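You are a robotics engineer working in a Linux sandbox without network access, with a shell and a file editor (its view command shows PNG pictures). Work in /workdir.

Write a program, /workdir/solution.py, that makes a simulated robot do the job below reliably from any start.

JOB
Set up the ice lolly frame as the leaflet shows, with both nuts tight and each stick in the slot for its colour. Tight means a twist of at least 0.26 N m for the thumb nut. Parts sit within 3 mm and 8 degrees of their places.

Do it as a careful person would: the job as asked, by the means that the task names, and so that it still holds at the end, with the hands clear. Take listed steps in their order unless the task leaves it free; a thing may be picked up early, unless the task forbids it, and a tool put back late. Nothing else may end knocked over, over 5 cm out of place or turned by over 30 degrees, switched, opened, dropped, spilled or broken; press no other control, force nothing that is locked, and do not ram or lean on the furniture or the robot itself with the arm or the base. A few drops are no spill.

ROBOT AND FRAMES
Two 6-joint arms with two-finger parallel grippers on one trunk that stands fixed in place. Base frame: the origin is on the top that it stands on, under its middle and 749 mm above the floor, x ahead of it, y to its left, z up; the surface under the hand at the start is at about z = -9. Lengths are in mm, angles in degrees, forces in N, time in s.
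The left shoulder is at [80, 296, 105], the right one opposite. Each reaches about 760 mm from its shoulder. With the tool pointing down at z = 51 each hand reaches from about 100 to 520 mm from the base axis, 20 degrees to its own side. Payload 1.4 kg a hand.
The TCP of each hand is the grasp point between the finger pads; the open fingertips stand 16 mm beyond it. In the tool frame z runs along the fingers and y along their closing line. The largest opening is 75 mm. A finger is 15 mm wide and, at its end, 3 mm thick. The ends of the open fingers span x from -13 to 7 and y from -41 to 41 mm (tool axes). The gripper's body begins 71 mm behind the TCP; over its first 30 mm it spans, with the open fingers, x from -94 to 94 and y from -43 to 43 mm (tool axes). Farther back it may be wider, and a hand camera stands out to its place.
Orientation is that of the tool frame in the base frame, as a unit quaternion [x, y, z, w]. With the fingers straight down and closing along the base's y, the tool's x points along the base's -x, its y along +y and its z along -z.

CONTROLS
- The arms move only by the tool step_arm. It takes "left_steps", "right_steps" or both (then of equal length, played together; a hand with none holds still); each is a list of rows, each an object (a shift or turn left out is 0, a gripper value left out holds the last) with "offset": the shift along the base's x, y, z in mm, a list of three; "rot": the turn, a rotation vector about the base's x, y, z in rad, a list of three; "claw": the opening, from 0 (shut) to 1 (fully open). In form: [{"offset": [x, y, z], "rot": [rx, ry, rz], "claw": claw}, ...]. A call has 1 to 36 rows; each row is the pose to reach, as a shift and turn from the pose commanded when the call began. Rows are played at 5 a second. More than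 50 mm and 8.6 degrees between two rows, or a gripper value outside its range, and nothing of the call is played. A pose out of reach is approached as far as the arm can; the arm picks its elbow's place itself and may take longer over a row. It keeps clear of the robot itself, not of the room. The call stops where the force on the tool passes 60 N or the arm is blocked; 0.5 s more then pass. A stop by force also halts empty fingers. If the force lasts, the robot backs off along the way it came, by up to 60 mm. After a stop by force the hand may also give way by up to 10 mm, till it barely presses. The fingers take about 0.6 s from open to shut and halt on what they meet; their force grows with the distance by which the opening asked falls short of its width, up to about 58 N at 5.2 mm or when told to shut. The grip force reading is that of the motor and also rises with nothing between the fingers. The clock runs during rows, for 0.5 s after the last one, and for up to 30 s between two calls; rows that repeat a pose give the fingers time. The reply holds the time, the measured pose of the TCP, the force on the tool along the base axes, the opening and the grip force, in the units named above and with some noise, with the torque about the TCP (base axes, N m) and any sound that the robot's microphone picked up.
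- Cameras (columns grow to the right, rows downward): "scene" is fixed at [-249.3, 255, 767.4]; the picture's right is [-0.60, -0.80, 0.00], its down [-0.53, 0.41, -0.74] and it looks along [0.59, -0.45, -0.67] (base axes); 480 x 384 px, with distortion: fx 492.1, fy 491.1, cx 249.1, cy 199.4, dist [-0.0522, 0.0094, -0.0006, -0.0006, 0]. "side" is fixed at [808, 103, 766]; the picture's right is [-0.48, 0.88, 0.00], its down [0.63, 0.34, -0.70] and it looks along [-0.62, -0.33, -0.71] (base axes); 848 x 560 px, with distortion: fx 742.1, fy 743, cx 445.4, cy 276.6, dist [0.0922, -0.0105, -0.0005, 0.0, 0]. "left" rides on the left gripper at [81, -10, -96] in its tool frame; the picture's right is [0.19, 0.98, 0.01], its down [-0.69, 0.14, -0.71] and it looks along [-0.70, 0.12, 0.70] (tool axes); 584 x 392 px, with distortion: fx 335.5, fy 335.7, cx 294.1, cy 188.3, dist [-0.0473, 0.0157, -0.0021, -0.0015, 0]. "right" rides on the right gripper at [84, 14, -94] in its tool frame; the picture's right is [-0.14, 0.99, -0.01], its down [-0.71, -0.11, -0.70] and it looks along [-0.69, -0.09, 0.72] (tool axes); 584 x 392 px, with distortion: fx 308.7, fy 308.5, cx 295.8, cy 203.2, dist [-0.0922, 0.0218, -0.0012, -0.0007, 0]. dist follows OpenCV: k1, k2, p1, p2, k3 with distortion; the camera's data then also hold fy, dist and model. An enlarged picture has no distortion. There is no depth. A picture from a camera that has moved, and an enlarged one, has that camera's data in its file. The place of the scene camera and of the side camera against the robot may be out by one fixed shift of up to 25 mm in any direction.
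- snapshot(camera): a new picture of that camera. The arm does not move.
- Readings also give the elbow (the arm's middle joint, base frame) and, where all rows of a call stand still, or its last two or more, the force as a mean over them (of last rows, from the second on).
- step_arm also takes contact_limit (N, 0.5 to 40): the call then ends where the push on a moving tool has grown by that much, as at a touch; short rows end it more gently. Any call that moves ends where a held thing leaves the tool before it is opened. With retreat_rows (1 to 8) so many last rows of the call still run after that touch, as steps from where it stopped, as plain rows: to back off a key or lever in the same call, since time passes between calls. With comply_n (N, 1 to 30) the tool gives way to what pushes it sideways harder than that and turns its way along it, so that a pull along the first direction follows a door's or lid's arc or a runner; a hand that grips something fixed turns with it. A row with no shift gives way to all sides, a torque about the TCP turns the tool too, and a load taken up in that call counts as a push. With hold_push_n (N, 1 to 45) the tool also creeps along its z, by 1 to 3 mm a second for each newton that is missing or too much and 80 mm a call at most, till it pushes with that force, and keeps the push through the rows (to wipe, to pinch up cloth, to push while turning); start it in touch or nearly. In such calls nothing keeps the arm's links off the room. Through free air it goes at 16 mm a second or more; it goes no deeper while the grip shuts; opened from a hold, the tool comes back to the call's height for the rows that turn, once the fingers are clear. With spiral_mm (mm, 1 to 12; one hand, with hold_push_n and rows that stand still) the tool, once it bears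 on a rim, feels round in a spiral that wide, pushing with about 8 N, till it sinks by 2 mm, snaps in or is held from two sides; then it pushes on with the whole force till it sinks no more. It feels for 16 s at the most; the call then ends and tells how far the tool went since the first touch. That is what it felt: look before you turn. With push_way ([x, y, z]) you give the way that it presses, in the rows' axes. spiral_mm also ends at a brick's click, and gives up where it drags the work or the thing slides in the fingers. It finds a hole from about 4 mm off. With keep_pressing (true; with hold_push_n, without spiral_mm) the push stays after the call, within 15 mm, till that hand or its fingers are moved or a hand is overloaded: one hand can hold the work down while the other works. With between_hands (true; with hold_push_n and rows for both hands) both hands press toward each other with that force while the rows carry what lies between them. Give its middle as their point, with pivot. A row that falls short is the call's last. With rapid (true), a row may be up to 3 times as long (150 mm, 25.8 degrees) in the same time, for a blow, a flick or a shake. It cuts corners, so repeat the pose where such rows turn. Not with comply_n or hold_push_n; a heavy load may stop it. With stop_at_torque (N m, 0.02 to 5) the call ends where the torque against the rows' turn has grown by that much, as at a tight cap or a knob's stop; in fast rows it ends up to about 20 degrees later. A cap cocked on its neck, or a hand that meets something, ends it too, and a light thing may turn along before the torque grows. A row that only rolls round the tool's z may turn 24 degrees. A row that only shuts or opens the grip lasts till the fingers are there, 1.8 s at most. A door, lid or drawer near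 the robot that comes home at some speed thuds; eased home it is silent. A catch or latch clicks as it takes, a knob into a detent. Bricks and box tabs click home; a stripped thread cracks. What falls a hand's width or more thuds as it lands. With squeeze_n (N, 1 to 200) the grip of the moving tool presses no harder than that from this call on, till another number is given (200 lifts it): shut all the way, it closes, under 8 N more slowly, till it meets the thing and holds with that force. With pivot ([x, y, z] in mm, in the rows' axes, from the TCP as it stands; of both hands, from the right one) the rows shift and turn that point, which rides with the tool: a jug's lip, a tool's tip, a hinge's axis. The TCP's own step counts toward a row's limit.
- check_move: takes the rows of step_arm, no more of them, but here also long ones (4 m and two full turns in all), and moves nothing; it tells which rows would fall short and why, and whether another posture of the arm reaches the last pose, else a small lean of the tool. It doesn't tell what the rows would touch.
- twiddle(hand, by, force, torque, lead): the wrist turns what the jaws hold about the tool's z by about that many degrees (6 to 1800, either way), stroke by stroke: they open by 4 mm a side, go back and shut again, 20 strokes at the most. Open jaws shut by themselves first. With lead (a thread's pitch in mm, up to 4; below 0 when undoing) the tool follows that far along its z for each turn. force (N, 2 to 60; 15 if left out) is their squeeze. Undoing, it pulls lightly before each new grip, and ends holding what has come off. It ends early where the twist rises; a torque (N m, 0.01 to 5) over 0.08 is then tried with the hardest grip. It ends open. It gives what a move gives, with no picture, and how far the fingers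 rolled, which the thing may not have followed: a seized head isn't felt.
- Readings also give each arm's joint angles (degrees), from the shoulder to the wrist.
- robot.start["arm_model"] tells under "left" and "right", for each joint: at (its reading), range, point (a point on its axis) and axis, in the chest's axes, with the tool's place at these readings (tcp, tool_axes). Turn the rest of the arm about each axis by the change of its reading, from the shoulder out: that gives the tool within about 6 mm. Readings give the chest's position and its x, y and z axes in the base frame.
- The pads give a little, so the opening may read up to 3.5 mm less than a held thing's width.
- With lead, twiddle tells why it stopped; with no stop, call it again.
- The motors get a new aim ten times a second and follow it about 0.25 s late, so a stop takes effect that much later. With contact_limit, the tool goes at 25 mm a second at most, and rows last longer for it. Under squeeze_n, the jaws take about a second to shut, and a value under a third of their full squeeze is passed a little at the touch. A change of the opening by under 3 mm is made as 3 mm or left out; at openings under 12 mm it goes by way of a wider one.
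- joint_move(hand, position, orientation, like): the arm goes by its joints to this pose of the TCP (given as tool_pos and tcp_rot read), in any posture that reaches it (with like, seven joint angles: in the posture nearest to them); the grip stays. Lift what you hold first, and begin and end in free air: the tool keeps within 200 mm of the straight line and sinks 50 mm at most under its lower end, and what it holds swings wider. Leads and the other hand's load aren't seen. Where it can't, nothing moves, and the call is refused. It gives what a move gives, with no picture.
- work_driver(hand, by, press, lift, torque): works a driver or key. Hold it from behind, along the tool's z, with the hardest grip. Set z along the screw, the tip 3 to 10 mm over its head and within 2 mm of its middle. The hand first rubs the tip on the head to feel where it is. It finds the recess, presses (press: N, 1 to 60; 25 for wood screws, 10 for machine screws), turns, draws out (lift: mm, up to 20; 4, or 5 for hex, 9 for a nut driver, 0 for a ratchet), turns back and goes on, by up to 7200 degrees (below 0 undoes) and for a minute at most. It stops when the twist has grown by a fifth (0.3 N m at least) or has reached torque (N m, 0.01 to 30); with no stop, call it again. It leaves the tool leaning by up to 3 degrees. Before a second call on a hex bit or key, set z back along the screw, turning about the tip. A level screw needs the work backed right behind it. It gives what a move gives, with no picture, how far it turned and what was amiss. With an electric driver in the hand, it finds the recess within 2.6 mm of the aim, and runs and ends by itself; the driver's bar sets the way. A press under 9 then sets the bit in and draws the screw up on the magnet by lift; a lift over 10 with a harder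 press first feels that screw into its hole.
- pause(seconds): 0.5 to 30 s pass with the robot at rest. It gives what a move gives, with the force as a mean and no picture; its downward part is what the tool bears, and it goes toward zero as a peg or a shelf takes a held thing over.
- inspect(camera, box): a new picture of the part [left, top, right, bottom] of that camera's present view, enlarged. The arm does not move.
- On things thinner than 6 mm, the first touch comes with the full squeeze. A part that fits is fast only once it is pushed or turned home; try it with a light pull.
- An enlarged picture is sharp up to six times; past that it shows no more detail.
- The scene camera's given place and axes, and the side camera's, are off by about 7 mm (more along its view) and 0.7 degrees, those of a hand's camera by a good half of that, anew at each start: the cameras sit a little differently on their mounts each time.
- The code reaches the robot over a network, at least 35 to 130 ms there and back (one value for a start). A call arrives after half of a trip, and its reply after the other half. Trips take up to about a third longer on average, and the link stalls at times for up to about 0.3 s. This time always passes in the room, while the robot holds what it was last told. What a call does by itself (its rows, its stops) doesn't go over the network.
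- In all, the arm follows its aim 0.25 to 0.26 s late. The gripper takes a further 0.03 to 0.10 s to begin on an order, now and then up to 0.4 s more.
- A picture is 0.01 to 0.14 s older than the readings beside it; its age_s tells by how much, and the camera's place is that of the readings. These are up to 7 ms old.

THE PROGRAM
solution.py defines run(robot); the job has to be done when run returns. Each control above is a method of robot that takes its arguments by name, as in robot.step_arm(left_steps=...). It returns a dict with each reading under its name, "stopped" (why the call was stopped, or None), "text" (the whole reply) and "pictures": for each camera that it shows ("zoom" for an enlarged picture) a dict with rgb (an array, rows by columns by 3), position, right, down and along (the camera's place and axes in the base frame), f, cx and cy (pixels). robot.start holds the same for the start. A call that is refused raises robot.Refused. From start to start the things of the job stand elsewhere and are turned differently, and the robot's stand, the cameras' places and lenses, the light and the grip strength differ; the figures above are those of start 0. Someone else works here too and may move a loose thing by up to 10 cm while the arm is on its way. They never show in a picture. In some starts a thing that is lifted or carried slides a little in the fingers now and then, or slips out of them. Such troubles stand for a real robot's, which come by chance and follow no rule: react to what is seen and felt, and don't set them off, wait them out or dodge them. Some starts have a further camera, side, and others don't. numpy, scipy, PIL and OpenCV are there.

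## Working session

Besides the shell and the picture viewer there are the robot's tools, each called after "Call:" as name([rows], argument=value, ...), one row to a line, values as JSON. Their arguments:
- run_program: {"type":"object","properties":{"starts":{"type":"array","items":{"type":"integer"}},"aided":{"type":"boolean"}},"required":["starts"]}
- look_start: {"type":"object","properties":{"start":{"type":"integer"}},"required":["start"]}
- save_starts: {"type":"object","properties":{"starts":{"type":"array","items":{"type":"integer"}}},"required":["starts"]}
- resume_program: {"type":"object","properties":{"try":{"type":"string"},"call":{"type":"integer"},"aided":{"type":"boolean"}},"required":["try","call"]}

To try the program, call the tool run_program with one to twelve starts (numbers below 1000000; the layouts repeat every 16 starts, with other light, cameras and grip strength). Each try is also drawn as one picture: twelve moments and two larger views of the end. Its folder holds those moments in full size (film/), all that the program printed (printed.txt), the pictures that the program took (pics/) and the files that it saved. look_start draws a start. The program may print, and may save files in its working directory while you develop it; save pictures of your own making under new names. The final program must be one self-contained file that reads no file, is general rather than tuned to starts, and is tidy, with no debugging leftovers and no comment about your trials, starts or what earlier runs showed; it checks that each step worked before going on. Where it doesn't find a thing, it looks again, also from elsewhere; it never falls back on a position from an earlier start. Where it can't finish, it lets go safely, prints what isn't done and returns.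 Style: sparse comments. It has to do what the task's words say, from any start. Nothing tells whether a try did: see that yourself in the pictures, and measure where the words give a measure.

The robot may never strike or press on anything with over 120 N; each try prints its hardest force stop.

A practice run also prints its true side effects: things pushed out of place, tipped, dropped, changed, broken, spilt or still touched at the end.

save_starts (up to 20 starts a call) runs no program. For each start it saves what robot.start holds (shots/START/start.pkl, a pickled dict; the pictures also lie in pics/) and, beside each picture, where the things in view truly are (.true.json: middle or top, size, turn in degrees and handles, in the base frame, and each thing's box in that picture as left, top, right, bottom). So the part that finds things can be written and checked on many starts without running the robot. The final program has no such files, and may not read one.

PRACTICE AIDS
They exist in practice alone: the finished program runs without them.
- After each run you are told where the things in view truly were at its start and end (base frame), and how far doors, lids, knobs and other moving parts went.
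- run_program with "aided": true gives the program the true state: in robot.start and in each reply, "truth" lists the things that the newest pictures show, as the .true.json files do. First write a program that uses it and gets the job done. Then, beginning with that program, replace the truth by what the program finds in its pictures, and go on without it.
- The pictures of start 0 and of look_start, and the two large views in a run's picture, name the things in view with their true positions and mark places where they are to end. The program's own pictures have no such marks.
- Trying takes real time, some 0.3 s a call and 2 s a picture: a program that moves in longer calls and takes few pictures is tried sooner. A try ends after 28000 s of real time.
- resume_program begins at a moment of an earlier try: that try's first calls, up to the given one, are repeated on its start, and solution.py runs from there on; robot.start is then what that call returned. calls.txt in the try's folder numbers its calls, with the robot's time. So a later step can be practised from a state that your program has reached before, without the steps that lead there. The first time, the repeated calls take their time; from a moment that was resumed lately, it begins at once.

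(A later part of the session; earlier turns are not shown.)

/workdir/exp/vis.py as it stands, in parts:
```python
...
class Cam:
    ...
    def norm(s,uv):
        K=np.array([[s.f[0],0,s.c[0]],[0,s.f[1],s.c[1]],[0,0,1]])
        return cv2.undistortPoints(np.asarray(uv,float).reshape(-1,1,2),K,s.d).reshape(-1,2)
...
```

Call:
run_program(starts=[223,224,225])

```text
start 223: the program ran to its end; ended at 1286 s after 879 calls; force stops 0; side effects: none; picture: runs/062_start223/film.png
truly, at the start (base frame, mm): mould stand middle [321.0, 146.0, 54.0], turned -97.0 degrees; mould rack middle [201.0, 157.0, -2.0], turned -99.0 degrees; slotted cover middle [425.0, 136.0, -2.0], turned -97.0 degrees; lolly mould middle [230.0, 366.0, 34.0], turned -80.0 degrees; green stick middle [269.0, -65.0, 52.0], turned -96.0 degrees; lolly mould middle [189.0, 463.0, 34.0], turned -101.0 degrees; yellow stick middle [342.0, -73.0, 52.0], turned -96.0 degrees; lolly mould middle [291.0, 357.0, 34.0], turned -95.0 degrees; red stick middle [197.0, -57.0, 52.0], turned -96.0 degrees; lolly mould middle [322.0, 458.0, 34.0], turned -92.0 degrees; red stick middle [233.0, -61.0, 52.0], turned -96.0 degrees; lolly mould middle [430.0, 346.0, 34.0], turned -110.0 degrees; yellow stick middle [378.0, -77.0, 52.0], turned -96.0 degrees; lolly mould middle [367.0, 384.0, 34.0], turned -97.0 degrees; green stick middle [306.0, -69.0, 52.0], turned -96.0 degrees; thumb nut middle [148.0, -116.0, 1.0], turned -101.0 degrees
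truly, at the end (base frame, mm): mould stand middle [319.0, 147.0, 54.0], turned -97.0 degrees; mould rack middle [319.0, 147.0, 66.0], turned -97.0 degrees; slotted cover middle [319.0, 148.0, 95.0], turned -97.0 degrees; lolly mould middle [305.0, 35.0, 49.0], turned -107.0 degrees; green stick middle [332.0, 259.0, 88.0], turned -98.0 degrees; lolly mould middle [327.0, 215.0, 49.0], turned -108.0 degrees; yellow stick middle [326.0, 215.0, 88.0], turned -97.0 degrees; lolly mould middle [310.0, 81.0, 49.0], turned -107.0 degrees; red stick middle [321.0, 171.0, 88.0], turned -97.0 degrees; lolly mould middle [321.0, 170.0, 49.0], turned -113.0 degrees; red stick middle [315.0, 126.0, 88.0], turned -97.0 degrees; lolly mould middle [332.0, 260.0, 49.0], turned -118.0 degrees; yellow stick middle [310.0, 81.0, 88.0], turned -97.0 degrees; lolly mould middle [315.0, 126.0, 49.0], turned -106.0 degrees; green stick middle [305.0, 37.0, 88.0], turned -97.0 degrees; thumb nut middle [301.0, -5.0, 109.0], turned -143.0 degrees
The frame is set up.

start 224: the program ran to its end; ended at 1293 s after 877 calls; force stops 0; side effects: none; picture: runs/062_start224/film.png
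truly, at the start (base frame, mm): mould stand middle [349.0, -218.0, 46.0], turned -89.0 degrees; mould rack middle [203.0, -227.0, -4.0], turned -84.0 degrees; slotted cover middle [434.0, -215.0, -4.0], turned -90.0 degrees; lolly mould middle [214.0, -19.0, 28.0], turned -81.0 degrees; green stick middle [303.0, -448.0, 45.0], turned -87.0 degrees; lolly mould middle [349.0, 108.0, 28.0], turned -114.0 degrees; yellow stick middle [368.0, -445.0, 45.0], turned -87.0 degrees; lolly mould middle [285.0, -28.0, 28.0], turned -116.0 degrees; red stick middle [237.0, -452.0, 45.0], turned -87.0 degrees; lolly mould middle [205.0, 52.0, 28.0], turned -73.0 degrees; red stick middle [270.0, -450.0, 45.0], turned -87.0 degrees; lolly mould middle [444.0, -14.0, 28.0], turned -90.0 degrees; yellow stick middle [401.0, -443.0, 45.0], turned -87.0 degrees; lolly mould middle [394.0, 45.0, 28.0], turned -108.0 degrees; green stick middle [335.0, -446.0, 45.0], turned -87.0 degrees; thumb nut middle [378.0, -523.0, -1.0], turned -75.0 degrees
truly, at the end (base frame, mm): mould stand middle [350.0, -218.0, 46.0], turned -90.0 degrees; mould rack middle [349.0, -219.0, 58.0], turned -90.0 degrees; slotted cover middle [349.0, -218.0, 84.0], turned -90.0 degrees; lolly mould middle [348.0, -321.0, 42.0], turned -86.0 degrees; green stick middle [349.0, -117.0, 77.0], turned -90.0 degrees; lolly mould middle [349.0, -118.0, 42.0], turned -111.0 degrees; yellow stick middle [349.0, -280.0, 77.0], turned -91.0 degrees; lolly mould middle [349.0, -280.0, 42.0], turned -110.0 degrees; red stick middle [349.0, -239.0, 77.0], turned -90.0 degrees; lolly mould middle [349.0, -240.0, 42.0], turned -76.0 degrees; red stick middle [349.0, -199.0, 77.0], turned -90.0 degrees; lolly mould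 middle [349.0, -158.0, 42.0], turned -92.0 degrees; yellow stick middle [349.0, -158.0, 77.0], turned -90.0 degrees; lolly mould middle [349.0, -199.0, 42.0], turned -106.0 degrees; green stick middle [349.0, -321.0, 77.0], turned -90.0 degrees; thumb nut middle [350.0, -356.0, 96.0], turned -117.0 degrees
The frame is set up.

start 225: the program ran to its end; ended at 1288 s after 949 calls; force stops 0; side effects: none; picture: runs/062_start225/film.png
truly, at the start (base frame, mm): mould stand middle [336.0, -172.0, 51.0], turned -87.0 degrees; mould rack middle [199.0, -177.0, 0.0], turned -99.0 degrees; slotted cover middle [438.0, -169.0, 0.0], turned -88.0 degrees; lolly mould middle [181.0, 10.0, 33.0], turned -83.0 degrees; red stick middle [253.0, -411.0, 50.0], turned -85.0 degrees; lolly mould middle [100.0, 53.0, 33.0], turned -74.0 degrees; green stick middle [319.0, -406.0, 50.0], turned -85.0 degrees; lolly mould middle [264.0, 21.0, 33.0], turned -97.0 degrees; yellow stick middle [384.0, -400.0, 50.0], turned -85.0 degrees; lolly mould middle [180.0, 79.0, 33.0], turned -94.0 degrees; yellow stick middle [417.0, -398.0, 50.0], turned -85.0 degrees; lolly mould middle [341.0, 31.0, 33.0], turned -77.0 degrees; green stick middle [351.0, -403.0, 50.0], turned -85.0 degrees; lolly mould middle [423.0, 36.0, 33.0], turned -58.0 degrees; red stick middle [286.0, -409.0, 50.0], turned -85.0 degrees; thumb nut middle [108.0, -467.0, 3.0], turned -92.0 degrees
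truly, at the end (base frame, mm): mould stand middle [336.0, -172.0, 51.0], turned -87.0 degrees; mould rack middle [335.0, -173.0, 62.0], turned -87.0 degrees; slotted cover middle [335.0, -173.0, 88.0], turned -87.0 degrees; lolly mould middle [339.0, -275.0, 46.0], turned -93.0 degrees; red stick middle [330.0, -72.0, 81.0], turned -87.0 degrees; lolly mould middle [333.0, -153.0, 46.0], turned -92.0 degrees; green stick middle [333.0, -112.0, 81.0], turned -87.0 degrees; lolly mould middle [337.0, -234.0, 46.0], turned -100.0 degrees; yellow stick middle [336.0, -194.0, 81.0], turned -87.0 degrees; lolly mould middle [335.0, -194.0, 46.0], turned -90.0 degrees; yellow stick middle [335.0, -153.0, 81.0], turned -87.0 degrees; lolly mould middle [332.0, -112.0, 46.0], turned -81.0 degrees; green stick middle [338.0, -234.0, 81.0], turned -87.0 degrees; lolly mould middle [330.0, -72.0, 46.0], turned -44.0 degrees; red stick middle [339.0, -275.0, 81.0], turned -87.0 degrees; thumb nut middle [330.0, -34.0, 101.0], turned 118.0 degrees
The frame is set up.
```

```bash
cd /workdir && export OMP_NUM_THREADS=1; cat tools/leaf.py; python3 tools/leaf.py 062; ls runs/062_start223
```

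```text
# leaf.py BATCH : the leaflet's plan view (first enlarged picture, turned so that the robot's left is left) and the end of each run
import sys,glob,json,cv2,numpy as np
from PIL import Image
rows=[]
for run in sorted(glob.glob(f'/workdir/runs/{sys.argv[1]}_*')):
    fs=sorted(glob.glob(run+'/pics/*_zoom.json'),key=lambda f:int(f.split('/')[-1].split('_')[0]))
    f=next((f for f in fs if json.load(open(f))['f']>480),None)
    if not f: continue
    J=json.load(open(f)); im=np.array(Image.open(f[:-4]+'png').convert('RGB'))
    a=np.degrees(np.arctan2(-J['down'][1],-J['right'][1]))
    M=cv2.getRotationMatrix2D((im.shape[1]/2,im.shape[0]/2),a,0.75); M[:,2]+=np.array([190,110])-np.array(im.shape[1::-1])/2
    t=cv2.warpAffine(im,M,(380,220)); cv2.putText(t,run.split('start')[-1],(4,20),0,.7,(255,0,255),2)
    e=np.array(Image.open(sorted(glob.glob(run+'/film/*.png'))[11]).convert('RGB')); e=cv2.resize(e,(275,220),interpolation=cv2.INTER_AREA)
    rows.append(np.hstack([t,e]))
while len(rows)%2: rows.append(0*rows[0])
Image.fromarray(np.vstack([np.hstack(rows[i:i+2]) for i in range(0,len(rows),2)])).save('/tmp/a.png')
calls.txt
film
film.png
pics
printed.txt
solution.py
```

View /workdir/runs/062_start223/film.png

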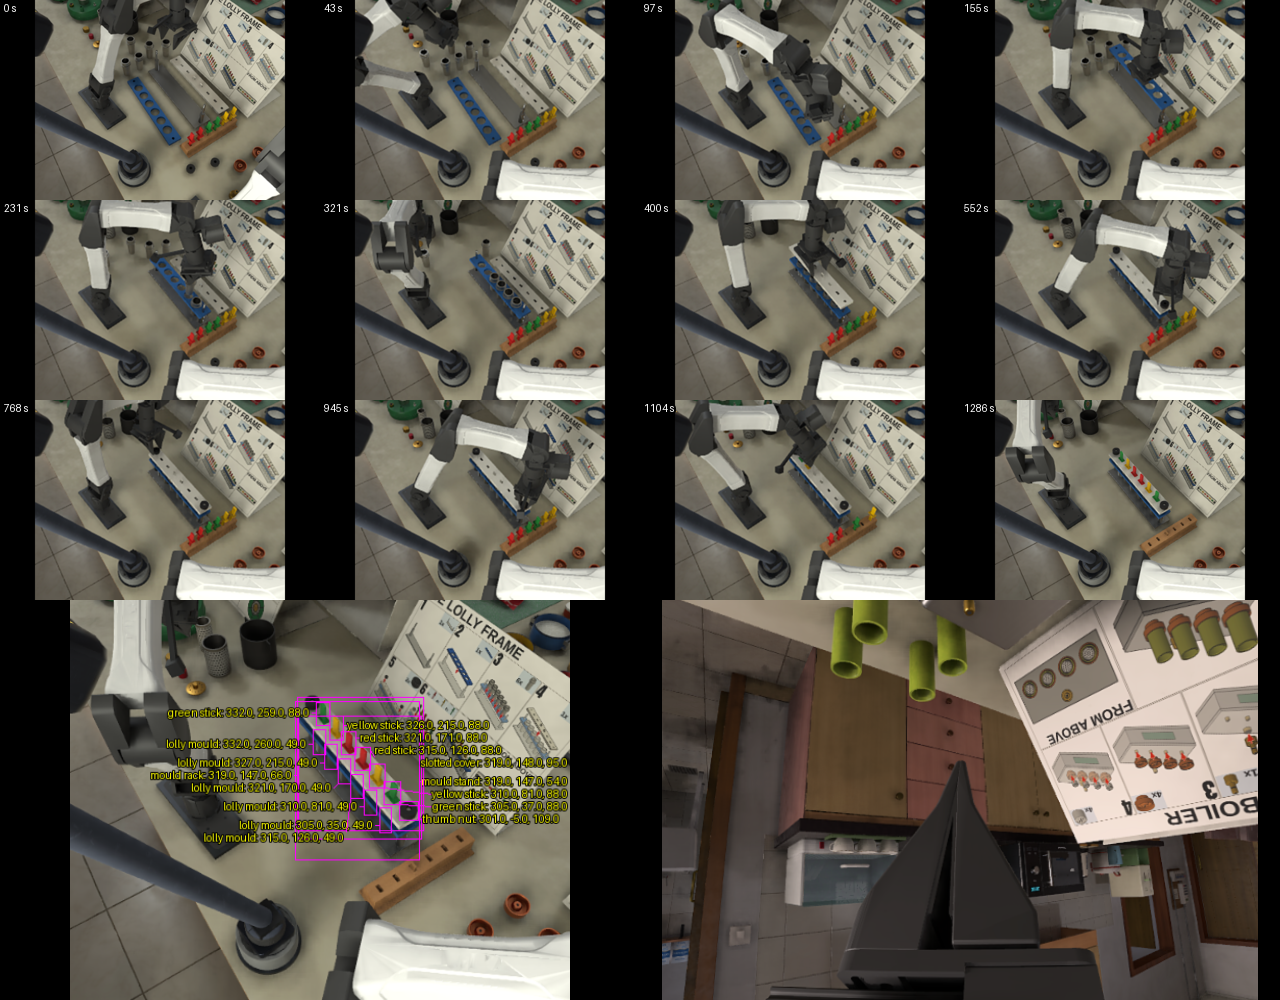

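View /workdir/runs/062_start224/film.png

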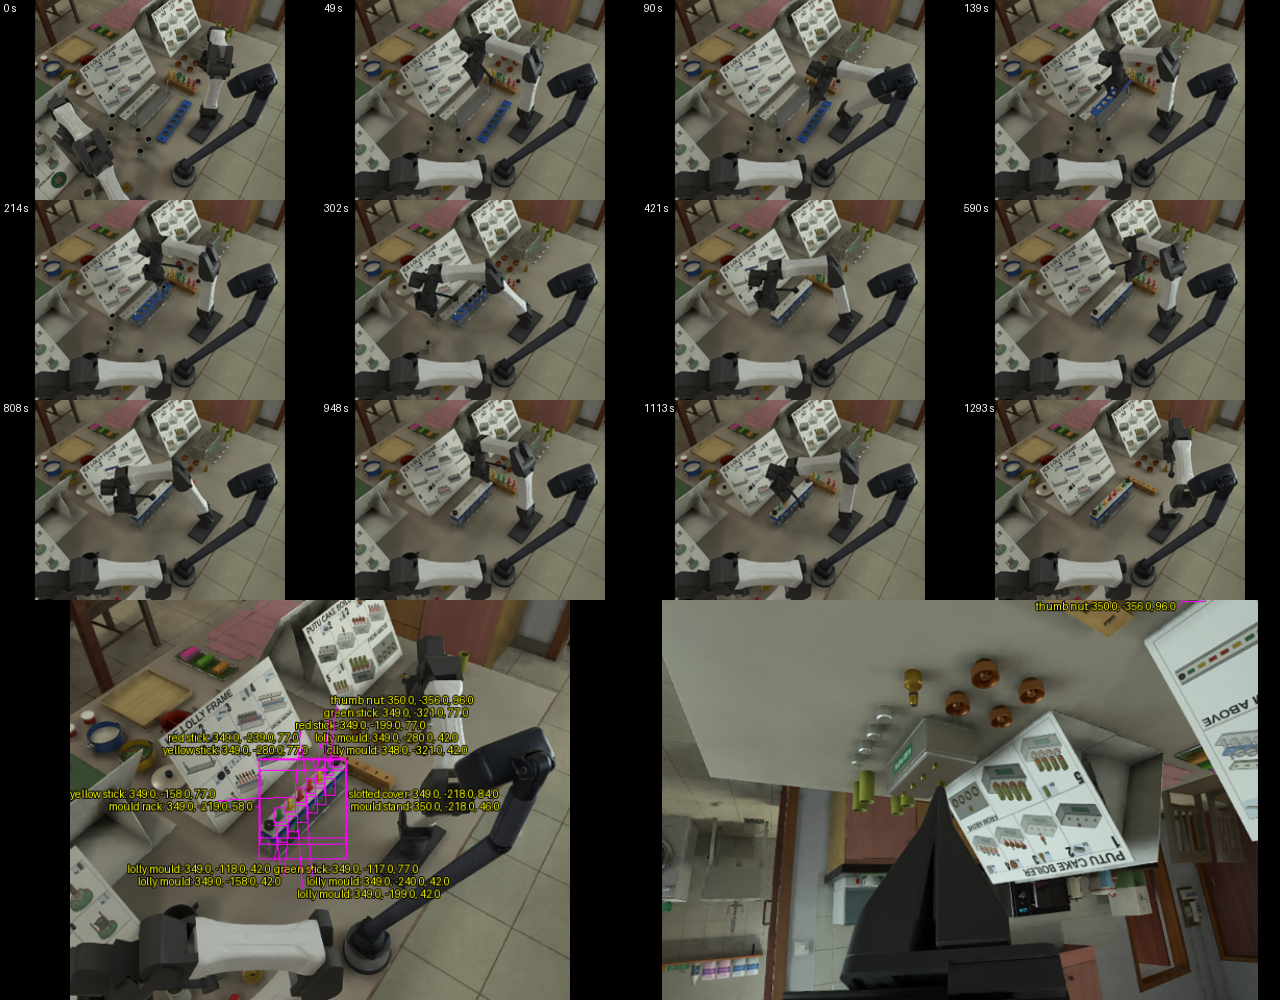

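View /workdir/runs/062_start225/film.png

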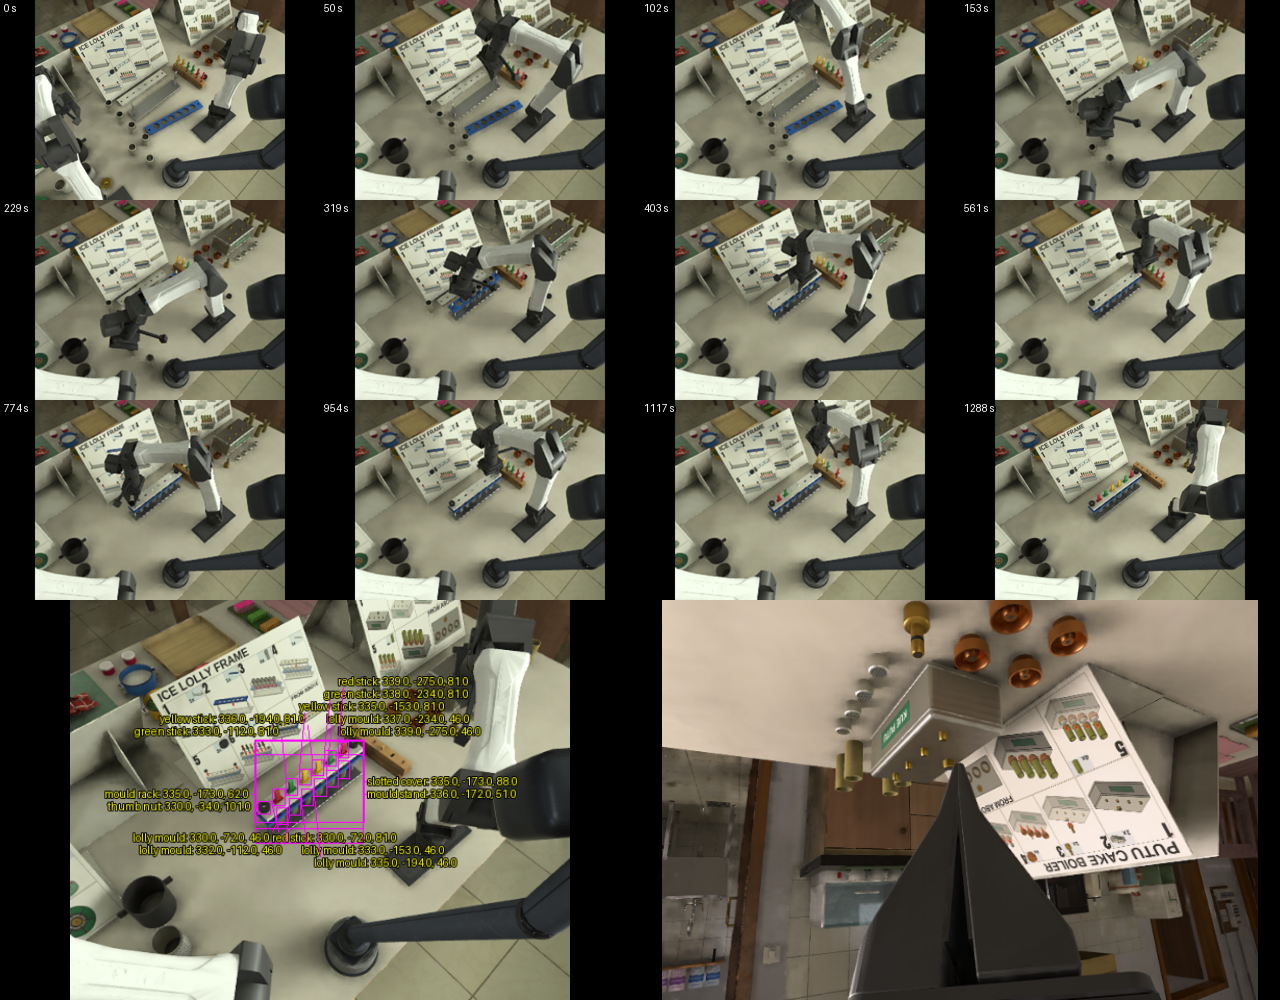

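View /tmp/a.png

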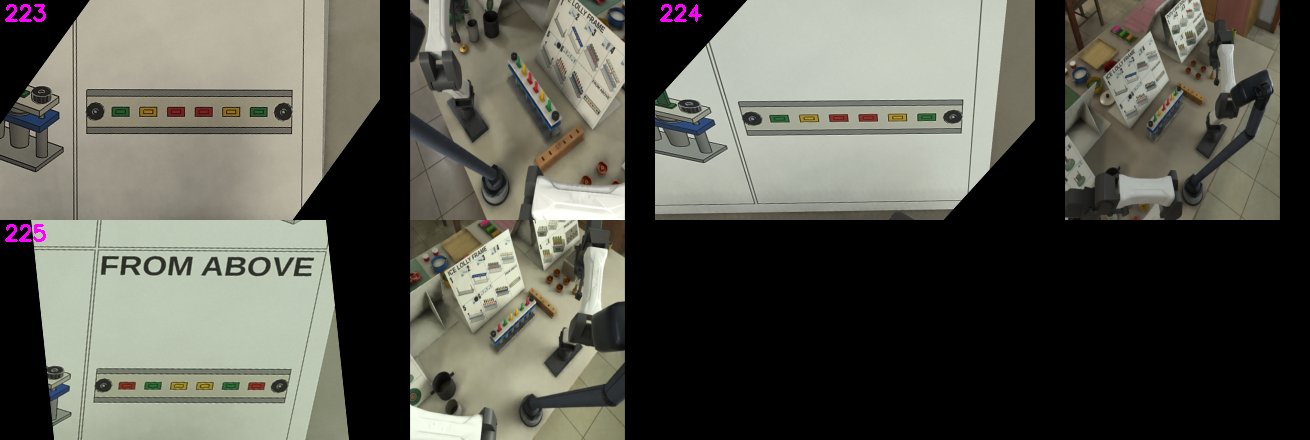

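```bash
cd /workdir && export OMP_NUM_THREADS=1; python3 - <<'E'
import numpy as np
R={223:((319,147),-97,(301,-5),[(305,35),(327,215),(310,81),(321,170),(332,260),(315,126)],[(332,259),(326,215),(321,171),(315,126),(310,81),(305,37)]),
224:((350,-218),-90,(350,-356),[(348,-321),(349,-118),(349,-280),(349,-240),(349,-158),(349,-199)],[(349,-117),(349,-280),(349,-239),(349,-199),(349,-158),(349,-321)]),
225:((336,-172),-87,(330,-34),[(339,-275),(333,-153),(337,-234),(335,-194),(332,-112),(330,-72)],[(330,-72),(333,-112),(336,-194),(335,-153),(338,-234),(339,-275)])}
for k,(c,a,n,M,S) in R.items():
    c=np.array(c,float);u=np.array([np.cos(np.radians(a)),np.sin(np.radians(a))]);s=np.linalg.norm(np.array(n)-c)/143
    seats=np.array([c+u*42*s*(i-2.5) for i in range(6)])
    d=lambda P:np.round([np.linalg.norm(seats-p,axis=1).min() for p in P],1)
    print(k,round(s,3),d(M),d(S))
E
head -c 1500 runs/062_start225/calls.txt; echo; sed -n 500,504p runs/062_start225/calls.txt | cut -c1-400; grep -ciE "thud|crack|left the|slip" runs/062_*/calls.txt; cat tools/fin.py; ls tools
```

```text
223 1.07 [0.5 1.1 1.2 1.  1.6 1.8] [0.8 1.6 1.8 1.8 1.2 1.6]
224 0.965 [2.6 1.7 1.6 2.  1.3 1.6] [1.1 1.6 1.2 1.6 1.3 1.9]
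225 0.966 [2.9 2.3 2.5 2.7 1.1 1.5] [1.5 0.8 2.  1.3 1.7 2.9]
1 0.1 s snapshot
2 0.1 s snapshot
3 2.7 s step_arm
4 2.7 s inspect
5 4.9 s step_arm
6 4.9 s inspect
7 7.7 s step_arm
8 12.2 s step_arm
9 12.3 s inspect
10 20.7 s step_arm
11 21.6 s step_arm
12 21.7 s inspect
13 26.0 s step_arm
14 26.0 s inspect
15 31.7 s step_arm
16 31.7 s inspect
17 34.6 s step_arm
18 34.6 s inspect
19 38.0 s step_arm
20 38.0 s inspect
21 40.9 s step_arm
22 40.9 s inspect
23 50.4 s step_arm
24 50.4 s inspect
25 57.1 s step_arm
26 57.2 s inspect
27 61.3 s step_arm
28 61.4 s inspect
29 65.0 s step_arm
30 65.1 s inspect
31 68.6 s step_arm
32 68.6 s inspect
33 72.3 s step_arm
34 72.3 s inspect
35 76.5 s step_arm
36 76.5 s inspect
37 82.6 s step_arm
38 82.7 s inspect
39 86.1 s step_arm
40 86.1 s inspect
41 89.9 s step_arm
42 90.0 s inspect
43 102.1 s step_arm
44 102.1 s inspect
45 102.2 s inspect
46 107.9 s step_arm
47 108.0 s inspect
48 109.7 s step_arm
49 109.8 s inspect
50 112.4 s step_arm
51 112.5 s inspect
52 114.7 s step_arm
53 114.7 s inspect
54 116.1 s step_arm
55 116.2 s inspect
56 117.4 s step_arm
57 118.5 s step_arm
58 119.4 s step_arm
59 120.4 s step_arm
60 121.7 s step_arm
61 123.7 s step_arm
62 123.8 s inspect
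63 127.9 s step_arm
64 127.9 s inspect
65 129.9 s step_arm
66 130.0 s inspect
67 131.7 s step_arm
68 132.7 s step_arm
69 133.7 s step_arm
70 134.7 s step_arm
71 136.4 s step_arm
72 136.4 s inspect
73 140.0 s step_arm
74 141.1 s step_arm
75 142.9 s step_arm
76 142.9 s inspect
77 152.9 s step_arm
78 153.0 s inspect
79 154.8 s step_arm
80 154.8 s
500 817.7 s step_arm
501 818.8 s step_arm
502 819.7 s step_arm
503 820.7 s step_arm
504 821.7 s step_arm
runs/062_start223/calls.txt:0
runs/062_start224/calls.txt:0
runs/062_start225/calls.txt:0
import sys, glob, json, cv2, numpy as np
def pics(run):
    calls=[l.split() for l in open(f'runs/{run}/calls.txt')]; pc=[c for c in calls if c[3] in('inspect','snapshot')]
    js=sorted([x for x in glob.glob(f'runs/{run}/pics/*.png') if '/000_' not in x],key=lambda x:int(x.split('/')[-1].split('_')[0]))
    assert len(pc)==len(js); return [(int(c[0]),float(c[1]),j) for c,j in zip(pc,js)]
if __name__=='__main__':
    ims=[]
    for a in sys.argv[1:]:
        run,r=a.split(':'); lo,hi,*st=map(int,r.split('-'))
        for n,t,f in [p for p in pics(run) if lo<=p[0]<=hi][::(st or [1])[0]]:
            im=cv2.resize(cv2.imread(f),(234,157),interpolation=cv2.INTER_AREA); cv2.putText(im,f'{run[-3:]}:{n} {t:.0f}s',(3,14),0,.45,(0,255,255)); ims.append(im)
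    ims+=[0*ims[0]]*(-len(ims)%7); cv2.imwrite('/tmp/a.png',np.vstack([np.hstack(ims[i:i+7]) for i in range(0,len(ims),7)]))
alias.py
calls.py
dev.py
ed.py
env.py
feas.py
fin.py
free.py
gaps.py
grips.py
holds.py
kp.py
lay.py
leaf.py
lint.py
mc.py
mcl.py
mkstate.py
mont.py
moves.py
n.sh
ql.py
replay.py
rise.py
screen.py
show.py
st.py
sticks.py
tips.py
tq.py
tt.sh
watcheval.py
watchset.py
```

```bash
cd /workdir && export OMP_NUM_THREADS=1; cmp solution.py /tmp/final_v2.py && cmp solution.py runs/062_start225/solution.py && echo SAME
python3 - <<'E'
import numpy as np
R={223:((319,147),(319,148),-97,[(305,35),(327,215),(310,81),(321,170),(332,260),(315,126)],[(332,259),(326,215),(321,171),(315,126),(310,81),(305,37)]),
224:((349,-219),(349,-218),-90,[(348,-321),(349,-118),(349,-280),(349,-240),(349,-158),(349,-199)],[(349,-117),(349,-280),(349,-239),(349,-199),(349,-158),(349,-321)]),
225:((335,-173),(335,-173),-87,[(339,-275),(333,-153),(337,-234),(335,-194),(332,-112),(330,-72)],[(330,-72),(333,-112),(336,-194),(335,-153),(338,-234),(339,-275)])}
ST={223:(319,147),224:(350,-218),225:(336,-172)}
for k,(rack,cover,a,M,S) in R.items():
    M=np.array(sorted(M,key=lambda p:-p[1]),float);S=np.array(sorted(S,key=lambda p:-p[1]),float)
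    i=np.arange(6)-2.5
    for da in(0,-.4):
        u=np.array([np.cos(np.radians(a+da)),np.sin(np.radians(a+da))]);p=np.polyfit(np.r_[i,i],np.r_[M@u,S@u],1)[0]
        f=lambda P,c:round(np.linalg.norm(P-(np.array(c)+np.outer(i*p,u)),axis=1).max(),1)
        print(k,'turn',a+da,'pitch',round(p,2),'mould-rack',f(M,rack),'stick-cover',f(S,cover),'| mould-stand',f(M,ST[k]),'stick-stand',f(S,ST[k]))
E
for r in 223 224 225; do cat runs/062_start$r/printed.txt; awk '{print $4}' runs/062_start$r/calls.txt | sort | uniq -c | tr '\n' ' '; echo; done
python3 tools/fin.py 062_start225:40-300 && cp /tmp/a.png /tmp/a225_1.png; python3 tools/fin.py 062_start225:300-950-2 && cp /tmp/a.png /tmp/a225_2.png; python3 -c "
from PIL import Image
print(Image.open('/tmp/a225_1.png').size,Image.open('/tmp/a225_2.png').size)"
```

```text
SAME
223 turn -97 pitch 45.02 mould-rack 1.8 stick-cover 1.3 | mould-stand 1.8 stick-stand 1.8
223 turn -97.4 pitch 45.01 mould-rack 2.0 stick-cover 1.7 | mould-stand 2.0 stick-stand 2.0
224 turn -90 pitch 40.69 mould-rack 1.0 stick-cover 1.3 | mould-stand 2.4 stick-stand 1.7
224 turn -90.4 pitch 40.69 mould-rack 1.0 stick-cover 1.5 | mould-stand 2.4 stick-stand 1.9
225 turn -87 pitch 40.66 mould-rack 1.4 stick-cover 1.4 | mould-stand 2.8 stick-stand 2.8
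225 turn -87.4 pitch 40.67 mould-rack 1.2 stick-cover 1.0 | mould-stand 2.6 stick-stand 2.2
The frame is set up.
    325 inspect       2 snapshot     552 step_arm 
The frame is set up.
    302 inspect       2 snapshot     573 step_arm 
The frame is set up.
    328 inspect       2 snapshot     619 step_arm 
(1638, 2198) (1638, 2512)
```

```bash
cd /workdir && sed -n '/^class Job/,$p' solution.py | head -260
```

```text
class Job:
    def __init__(self, robot):
        self.world, self.arms = World(), [Arm(robot, side) for side in ("left", "right")]
        self.mover = Mover(self.world, self.arms)
        self.survey, self.handler = Survey(self.world, self.mover), Handler(self.world, self.mover)
        self.arm, self.bench, self.missing, self.todo = self.arms[0], None, None, steps([None] * 6)

    def prepare(self):
        for arm in self.arms:
            self.mover.draw_back(arm)
        for tries_left in (2, 1, 0):
            try:
                self.arm = self.survey.explore()
                self.bench = self.world.all("rack")[0].pose
                self.todo = steps(self.survey.read_leaflet(self.arm))
                return
            except Trouble:
                if not tries_left:
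                    raise
                self.survey.forget()

    def use(self, arm):
        self.mover.make_way(arm)
        self.arm = arm
        if not arm.calibrated:
            self.survey.calibrate(arm)

    def favour(self, arm):
        return 1 if arm is self.arm else 0.15

    def seat(self, step):
        return frame(np.multiply((step.x, 0, step.z), self.world.scale))

    def benches(self, thing):
        """Free poses in which a part can be laid where the rack lay at first."""
        rests = self.world.rests(thing.kind)
        ways = [rests[0]] if thing.kind != "stick" else []
        if thing.kind in ("mould", "stick"):
            ways += list(spin(np.arange(0, 360, 45)) @ rests[thing.kind == "mould"])
        poses = np.array([self.bench @ frame((x, 0, 0)) @ way for x in (0, -110, 110) for way in ways])
        return poses[self.mover.gaps(carry(poses, self.mover.skin(thing)), 0, [thing]) > 5]

    def fetch(self, step, target, rise):
        """Takes up the handiest loose part for a step, by way of the table if no single grasp will do."""
        handler = self.handler
        loose = [t for t in self.world.all(step.kind) if not t.base and t.colour == step.colour]
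        for tries_left in (2, 1, 0):
            options = []
            for thing, arm in product(loose, self.arms):
                merit, *way = handler.plan(arm, thing, thing.pose, target, rise)
                nearness = 1.2 - norm(thing.pose[:3, 3] - arm.points[0]) / 1500
                options.append((merit * self.favour(arm) * nearness, arm, thing, *way))
            merit, arm, thing, grasp, placing = max(options, key=first)
            if tries_left and merit < HANDY and step.kind in PLATES and self.drag(thing, target, rise, 1.5 * merit):
                continue
            if not (tries_left and merit < AWKWARD and any(self.relay(t, target, rise, 2 * merit) for t in loose)):
                break
        if not merit:
            raise Hopeless(f"the {thing} cannot be taken up where it lies")
        self.use(arm)
        if step.kind in PLATES:
            handler.sight_posts(arm, up(rise) @ placing)
        handler.pick(arm, thing, grasp)

    def drag(self, thing, target, rise, least):
        """Slides a plate to where it is handier, if there is such a place."""
        handler = self.handler
        for arm in sorted(self.arms, key=self.favour, reverse=True):
            merit, *way = max((handler.plan_drag(arm, thing, *pinch, target, rise) for pinch in handler.pinches(thing)), key=first)
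            if merit * self.favour(arm) > least:
                self.use(arm)
                handler.drag(arm, thing, *way)
                return True
        return False

    def relay(self, thing, target, rise, least):
        """Lays a part down where it is handier, if there is a way."""
        handler, options = self.handler, [(least, None, None, None)]
        benches = [(0.01 + max(handler.plan(arm, thing, pose, target, rise)[0] * self.favour(arm) for arm in self.arms), pose)
                   for pose in self.benches(thing)]
        for (onward, pose), arm in product(sorted(benches, key=first, reverse=True), self.arms):
            if min(onward, self.favour(arm)) > max(options, key=first)[0]:
                merit, grasp, _ = handler.plan(arm, thing, thing.pose, pose, 45)
                options.append((min(onward, self.favour(arm)) * min(2 * merit, 1), arm, grasp, pose))
        merit, arm, grasp, pose = max(options, key=first)
        if arm:
            self.use(arm)
            handler.pick(arm, thing, grasp)
            handler.set_down(arm, [pose])
        return bool(arm)

    def install(self, step):
        handler, stand = self.handler, self.world.all("stand")[0]
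        seat, entry = self.seat(step), (step.entry - step.z) * self.world.scale
        if not self.arm.held:
            self.fetch(step, stand.pose @ seat, entry + 10)
        arm, thing = self.arm, self.arm.held
        seat = handler.present(arm, seat, entry)
        handler.insert(arm, seat, entry)
        if step.kind == "nut":
            handler.start_thread(arm)
        handler.let_go(arm, stand)
        for skew in (5, 6, 7, 8):
            if not self.survey.is_seated([arm.look(self.world.corners(thing))], thing, seat):
                raise Lost(thing)
            if abs(untwist(inv(seat) @ thing.seat)[5]) < skew:
                return
            handler.drag(arm, thing, inv(arm.gripped), handler.opening(thing), stand.pose @ seat)
        raise Hopeless(f"the {thing} stays askew in its seat")

    def occupant(self, step):
        seated = (thing for thing in self.world.all(step.kind) if thing.base in self.world.all("stand"))
        return next((thing for thing in seated if abs((thing.seat - self.seat(step))[0, 3]) < 15), None)

    def review(self, thing, seat):
        """Makes sure that a part is still in its seat."""
        if not self.survey.find_in_seat(self.arm, thing, seat):
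            self.survey.measure_stand(self.arm)
            if not self.survey.find_in_seat(self.arm, thing, seat):
                raise Lost(thing)

    def turn(self, step):
        nut = (min if step.side == "left" else max)(self.world.all("nut"), key=lambda t: t.seat[0, 3])
        self.use(max(self.arms, key=lambda arm: self.handler.stroke(arm, nut)[0] ** 2 * self.favour(arm)))
        self.handler.screw(self.arm, nut, step.torque, step.short)
        if step is TURNS[-1]:
            self.survey.measure_stand(self.arm)

    def withdraw(self):
        arm = self.arm
        if not arm.held and arm.squeezing:
            arm.jaws(arm.width + 13)
        lowest = self.mover.headroom(arm, arm.q, self.mover.balls(arm, arm.width))[0]
        height = arm.pose[2, 3] + np.clip(170 - lowest, 1, 75 if arm.held else 45)
        self.handler.lift(arm, height - arm.pose[2, 3])
        if (rest := height - arm.pose[2, 3]) > 10:
            arm.run(arm.sweep(arm.aim, arm.aim - (0, rest / 6, 0, 0, 0, 0), 8))

    def put_back(self, arm):
        source, benches = arm.held.source, self.benches(arm.held)
        self.handler.set_down(arm, [source, *benches] if lean(source) < 3 else [*benches, source])

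    def recover(self, step, attempt):
        """Backs away and finds out how things stand."""
        arm, stand = self.arm, self.world.all("stand")[0]
        self.withdraw()
        if arm.held and (self.missing is arm.held or attempt % GRIPS[arm.held.kind].rounds == 0):
            self.missing = arm.held
            self.put_back(arm)
        handled, thing = arm.gripped is not None, self.missing
        if handled or thing is stand:
            self.survey.measure_stand(arm)
        if thing and thing is not stand and not (handled and self.survey.find_in_seat(arm, thing, self.seat(step))):
            self.survey.find_again(arm, thing)
            # Pulling on a stick that is wedged in the cover would lift the whole frame.
            if thing.kind == "stick" and lean(thing.pose) < 10 and abs(thing.pose[2, 3] - STICK_Z) < 12:
                raise Hopeless(f"the {thing} is wedged beside its slot")
        self.missing = None

    def do(self, step):
        self.arm.gripped = None
        for attempt in range(ATTEMPTS):
            try:
                if attempt:
                    self.recover(step, attempt)
                if step in TURNS:
                    self.turn(step)
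                elif not (thing := self.occupant(step)):
                    self.install(step)
                elif not attempt:
                    self.review(thing, self.seat(step))
                return
            except Trouble as trouble:
                if isinstance(trouble, Lost):
                    self.missing = trouble.thing
                if isinstance(trouble, Hopeless) or attempt == ATTEMPTS - 1:
                    raise

    def undone(self):
        parts = Counter(step.kind for step in dict.fromkeys(self.todo) if step not in TURNS and not self.occupant(step))
        return [f"{kind} ({count})" for kind, count in parts.items()] + ["tightening of the nuts"] * (TURNS[-1] in self.todo)

    def leave(self):
        """Lays down what is held and takes the hands clear."""
        for arm in self.arms:
            try:
                if arm is self.arm and self.todo and arm.calibrated:
                    self.withdraw()
                if arm.held:
                    self.put_back(arm)
                self.mover.park(arm)
            except Trouble as trouble:
                print(f"The {arm.side} arm is not parked: {trouble}.")


def run(robot):
    job = Job(robot)
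    try:
        job.prepare()
        while job.todo:
            job.do(job.todo[0])
            job.todo.pop(0)
        print("The frame is set up.")
    except (Trouble, robot.Refused) as trouble:
        print(f"Stopped: {trouble}. Not done: {', '.join(job.undone()) or 'the last look at the sticks'}.")
    job.leave()
```

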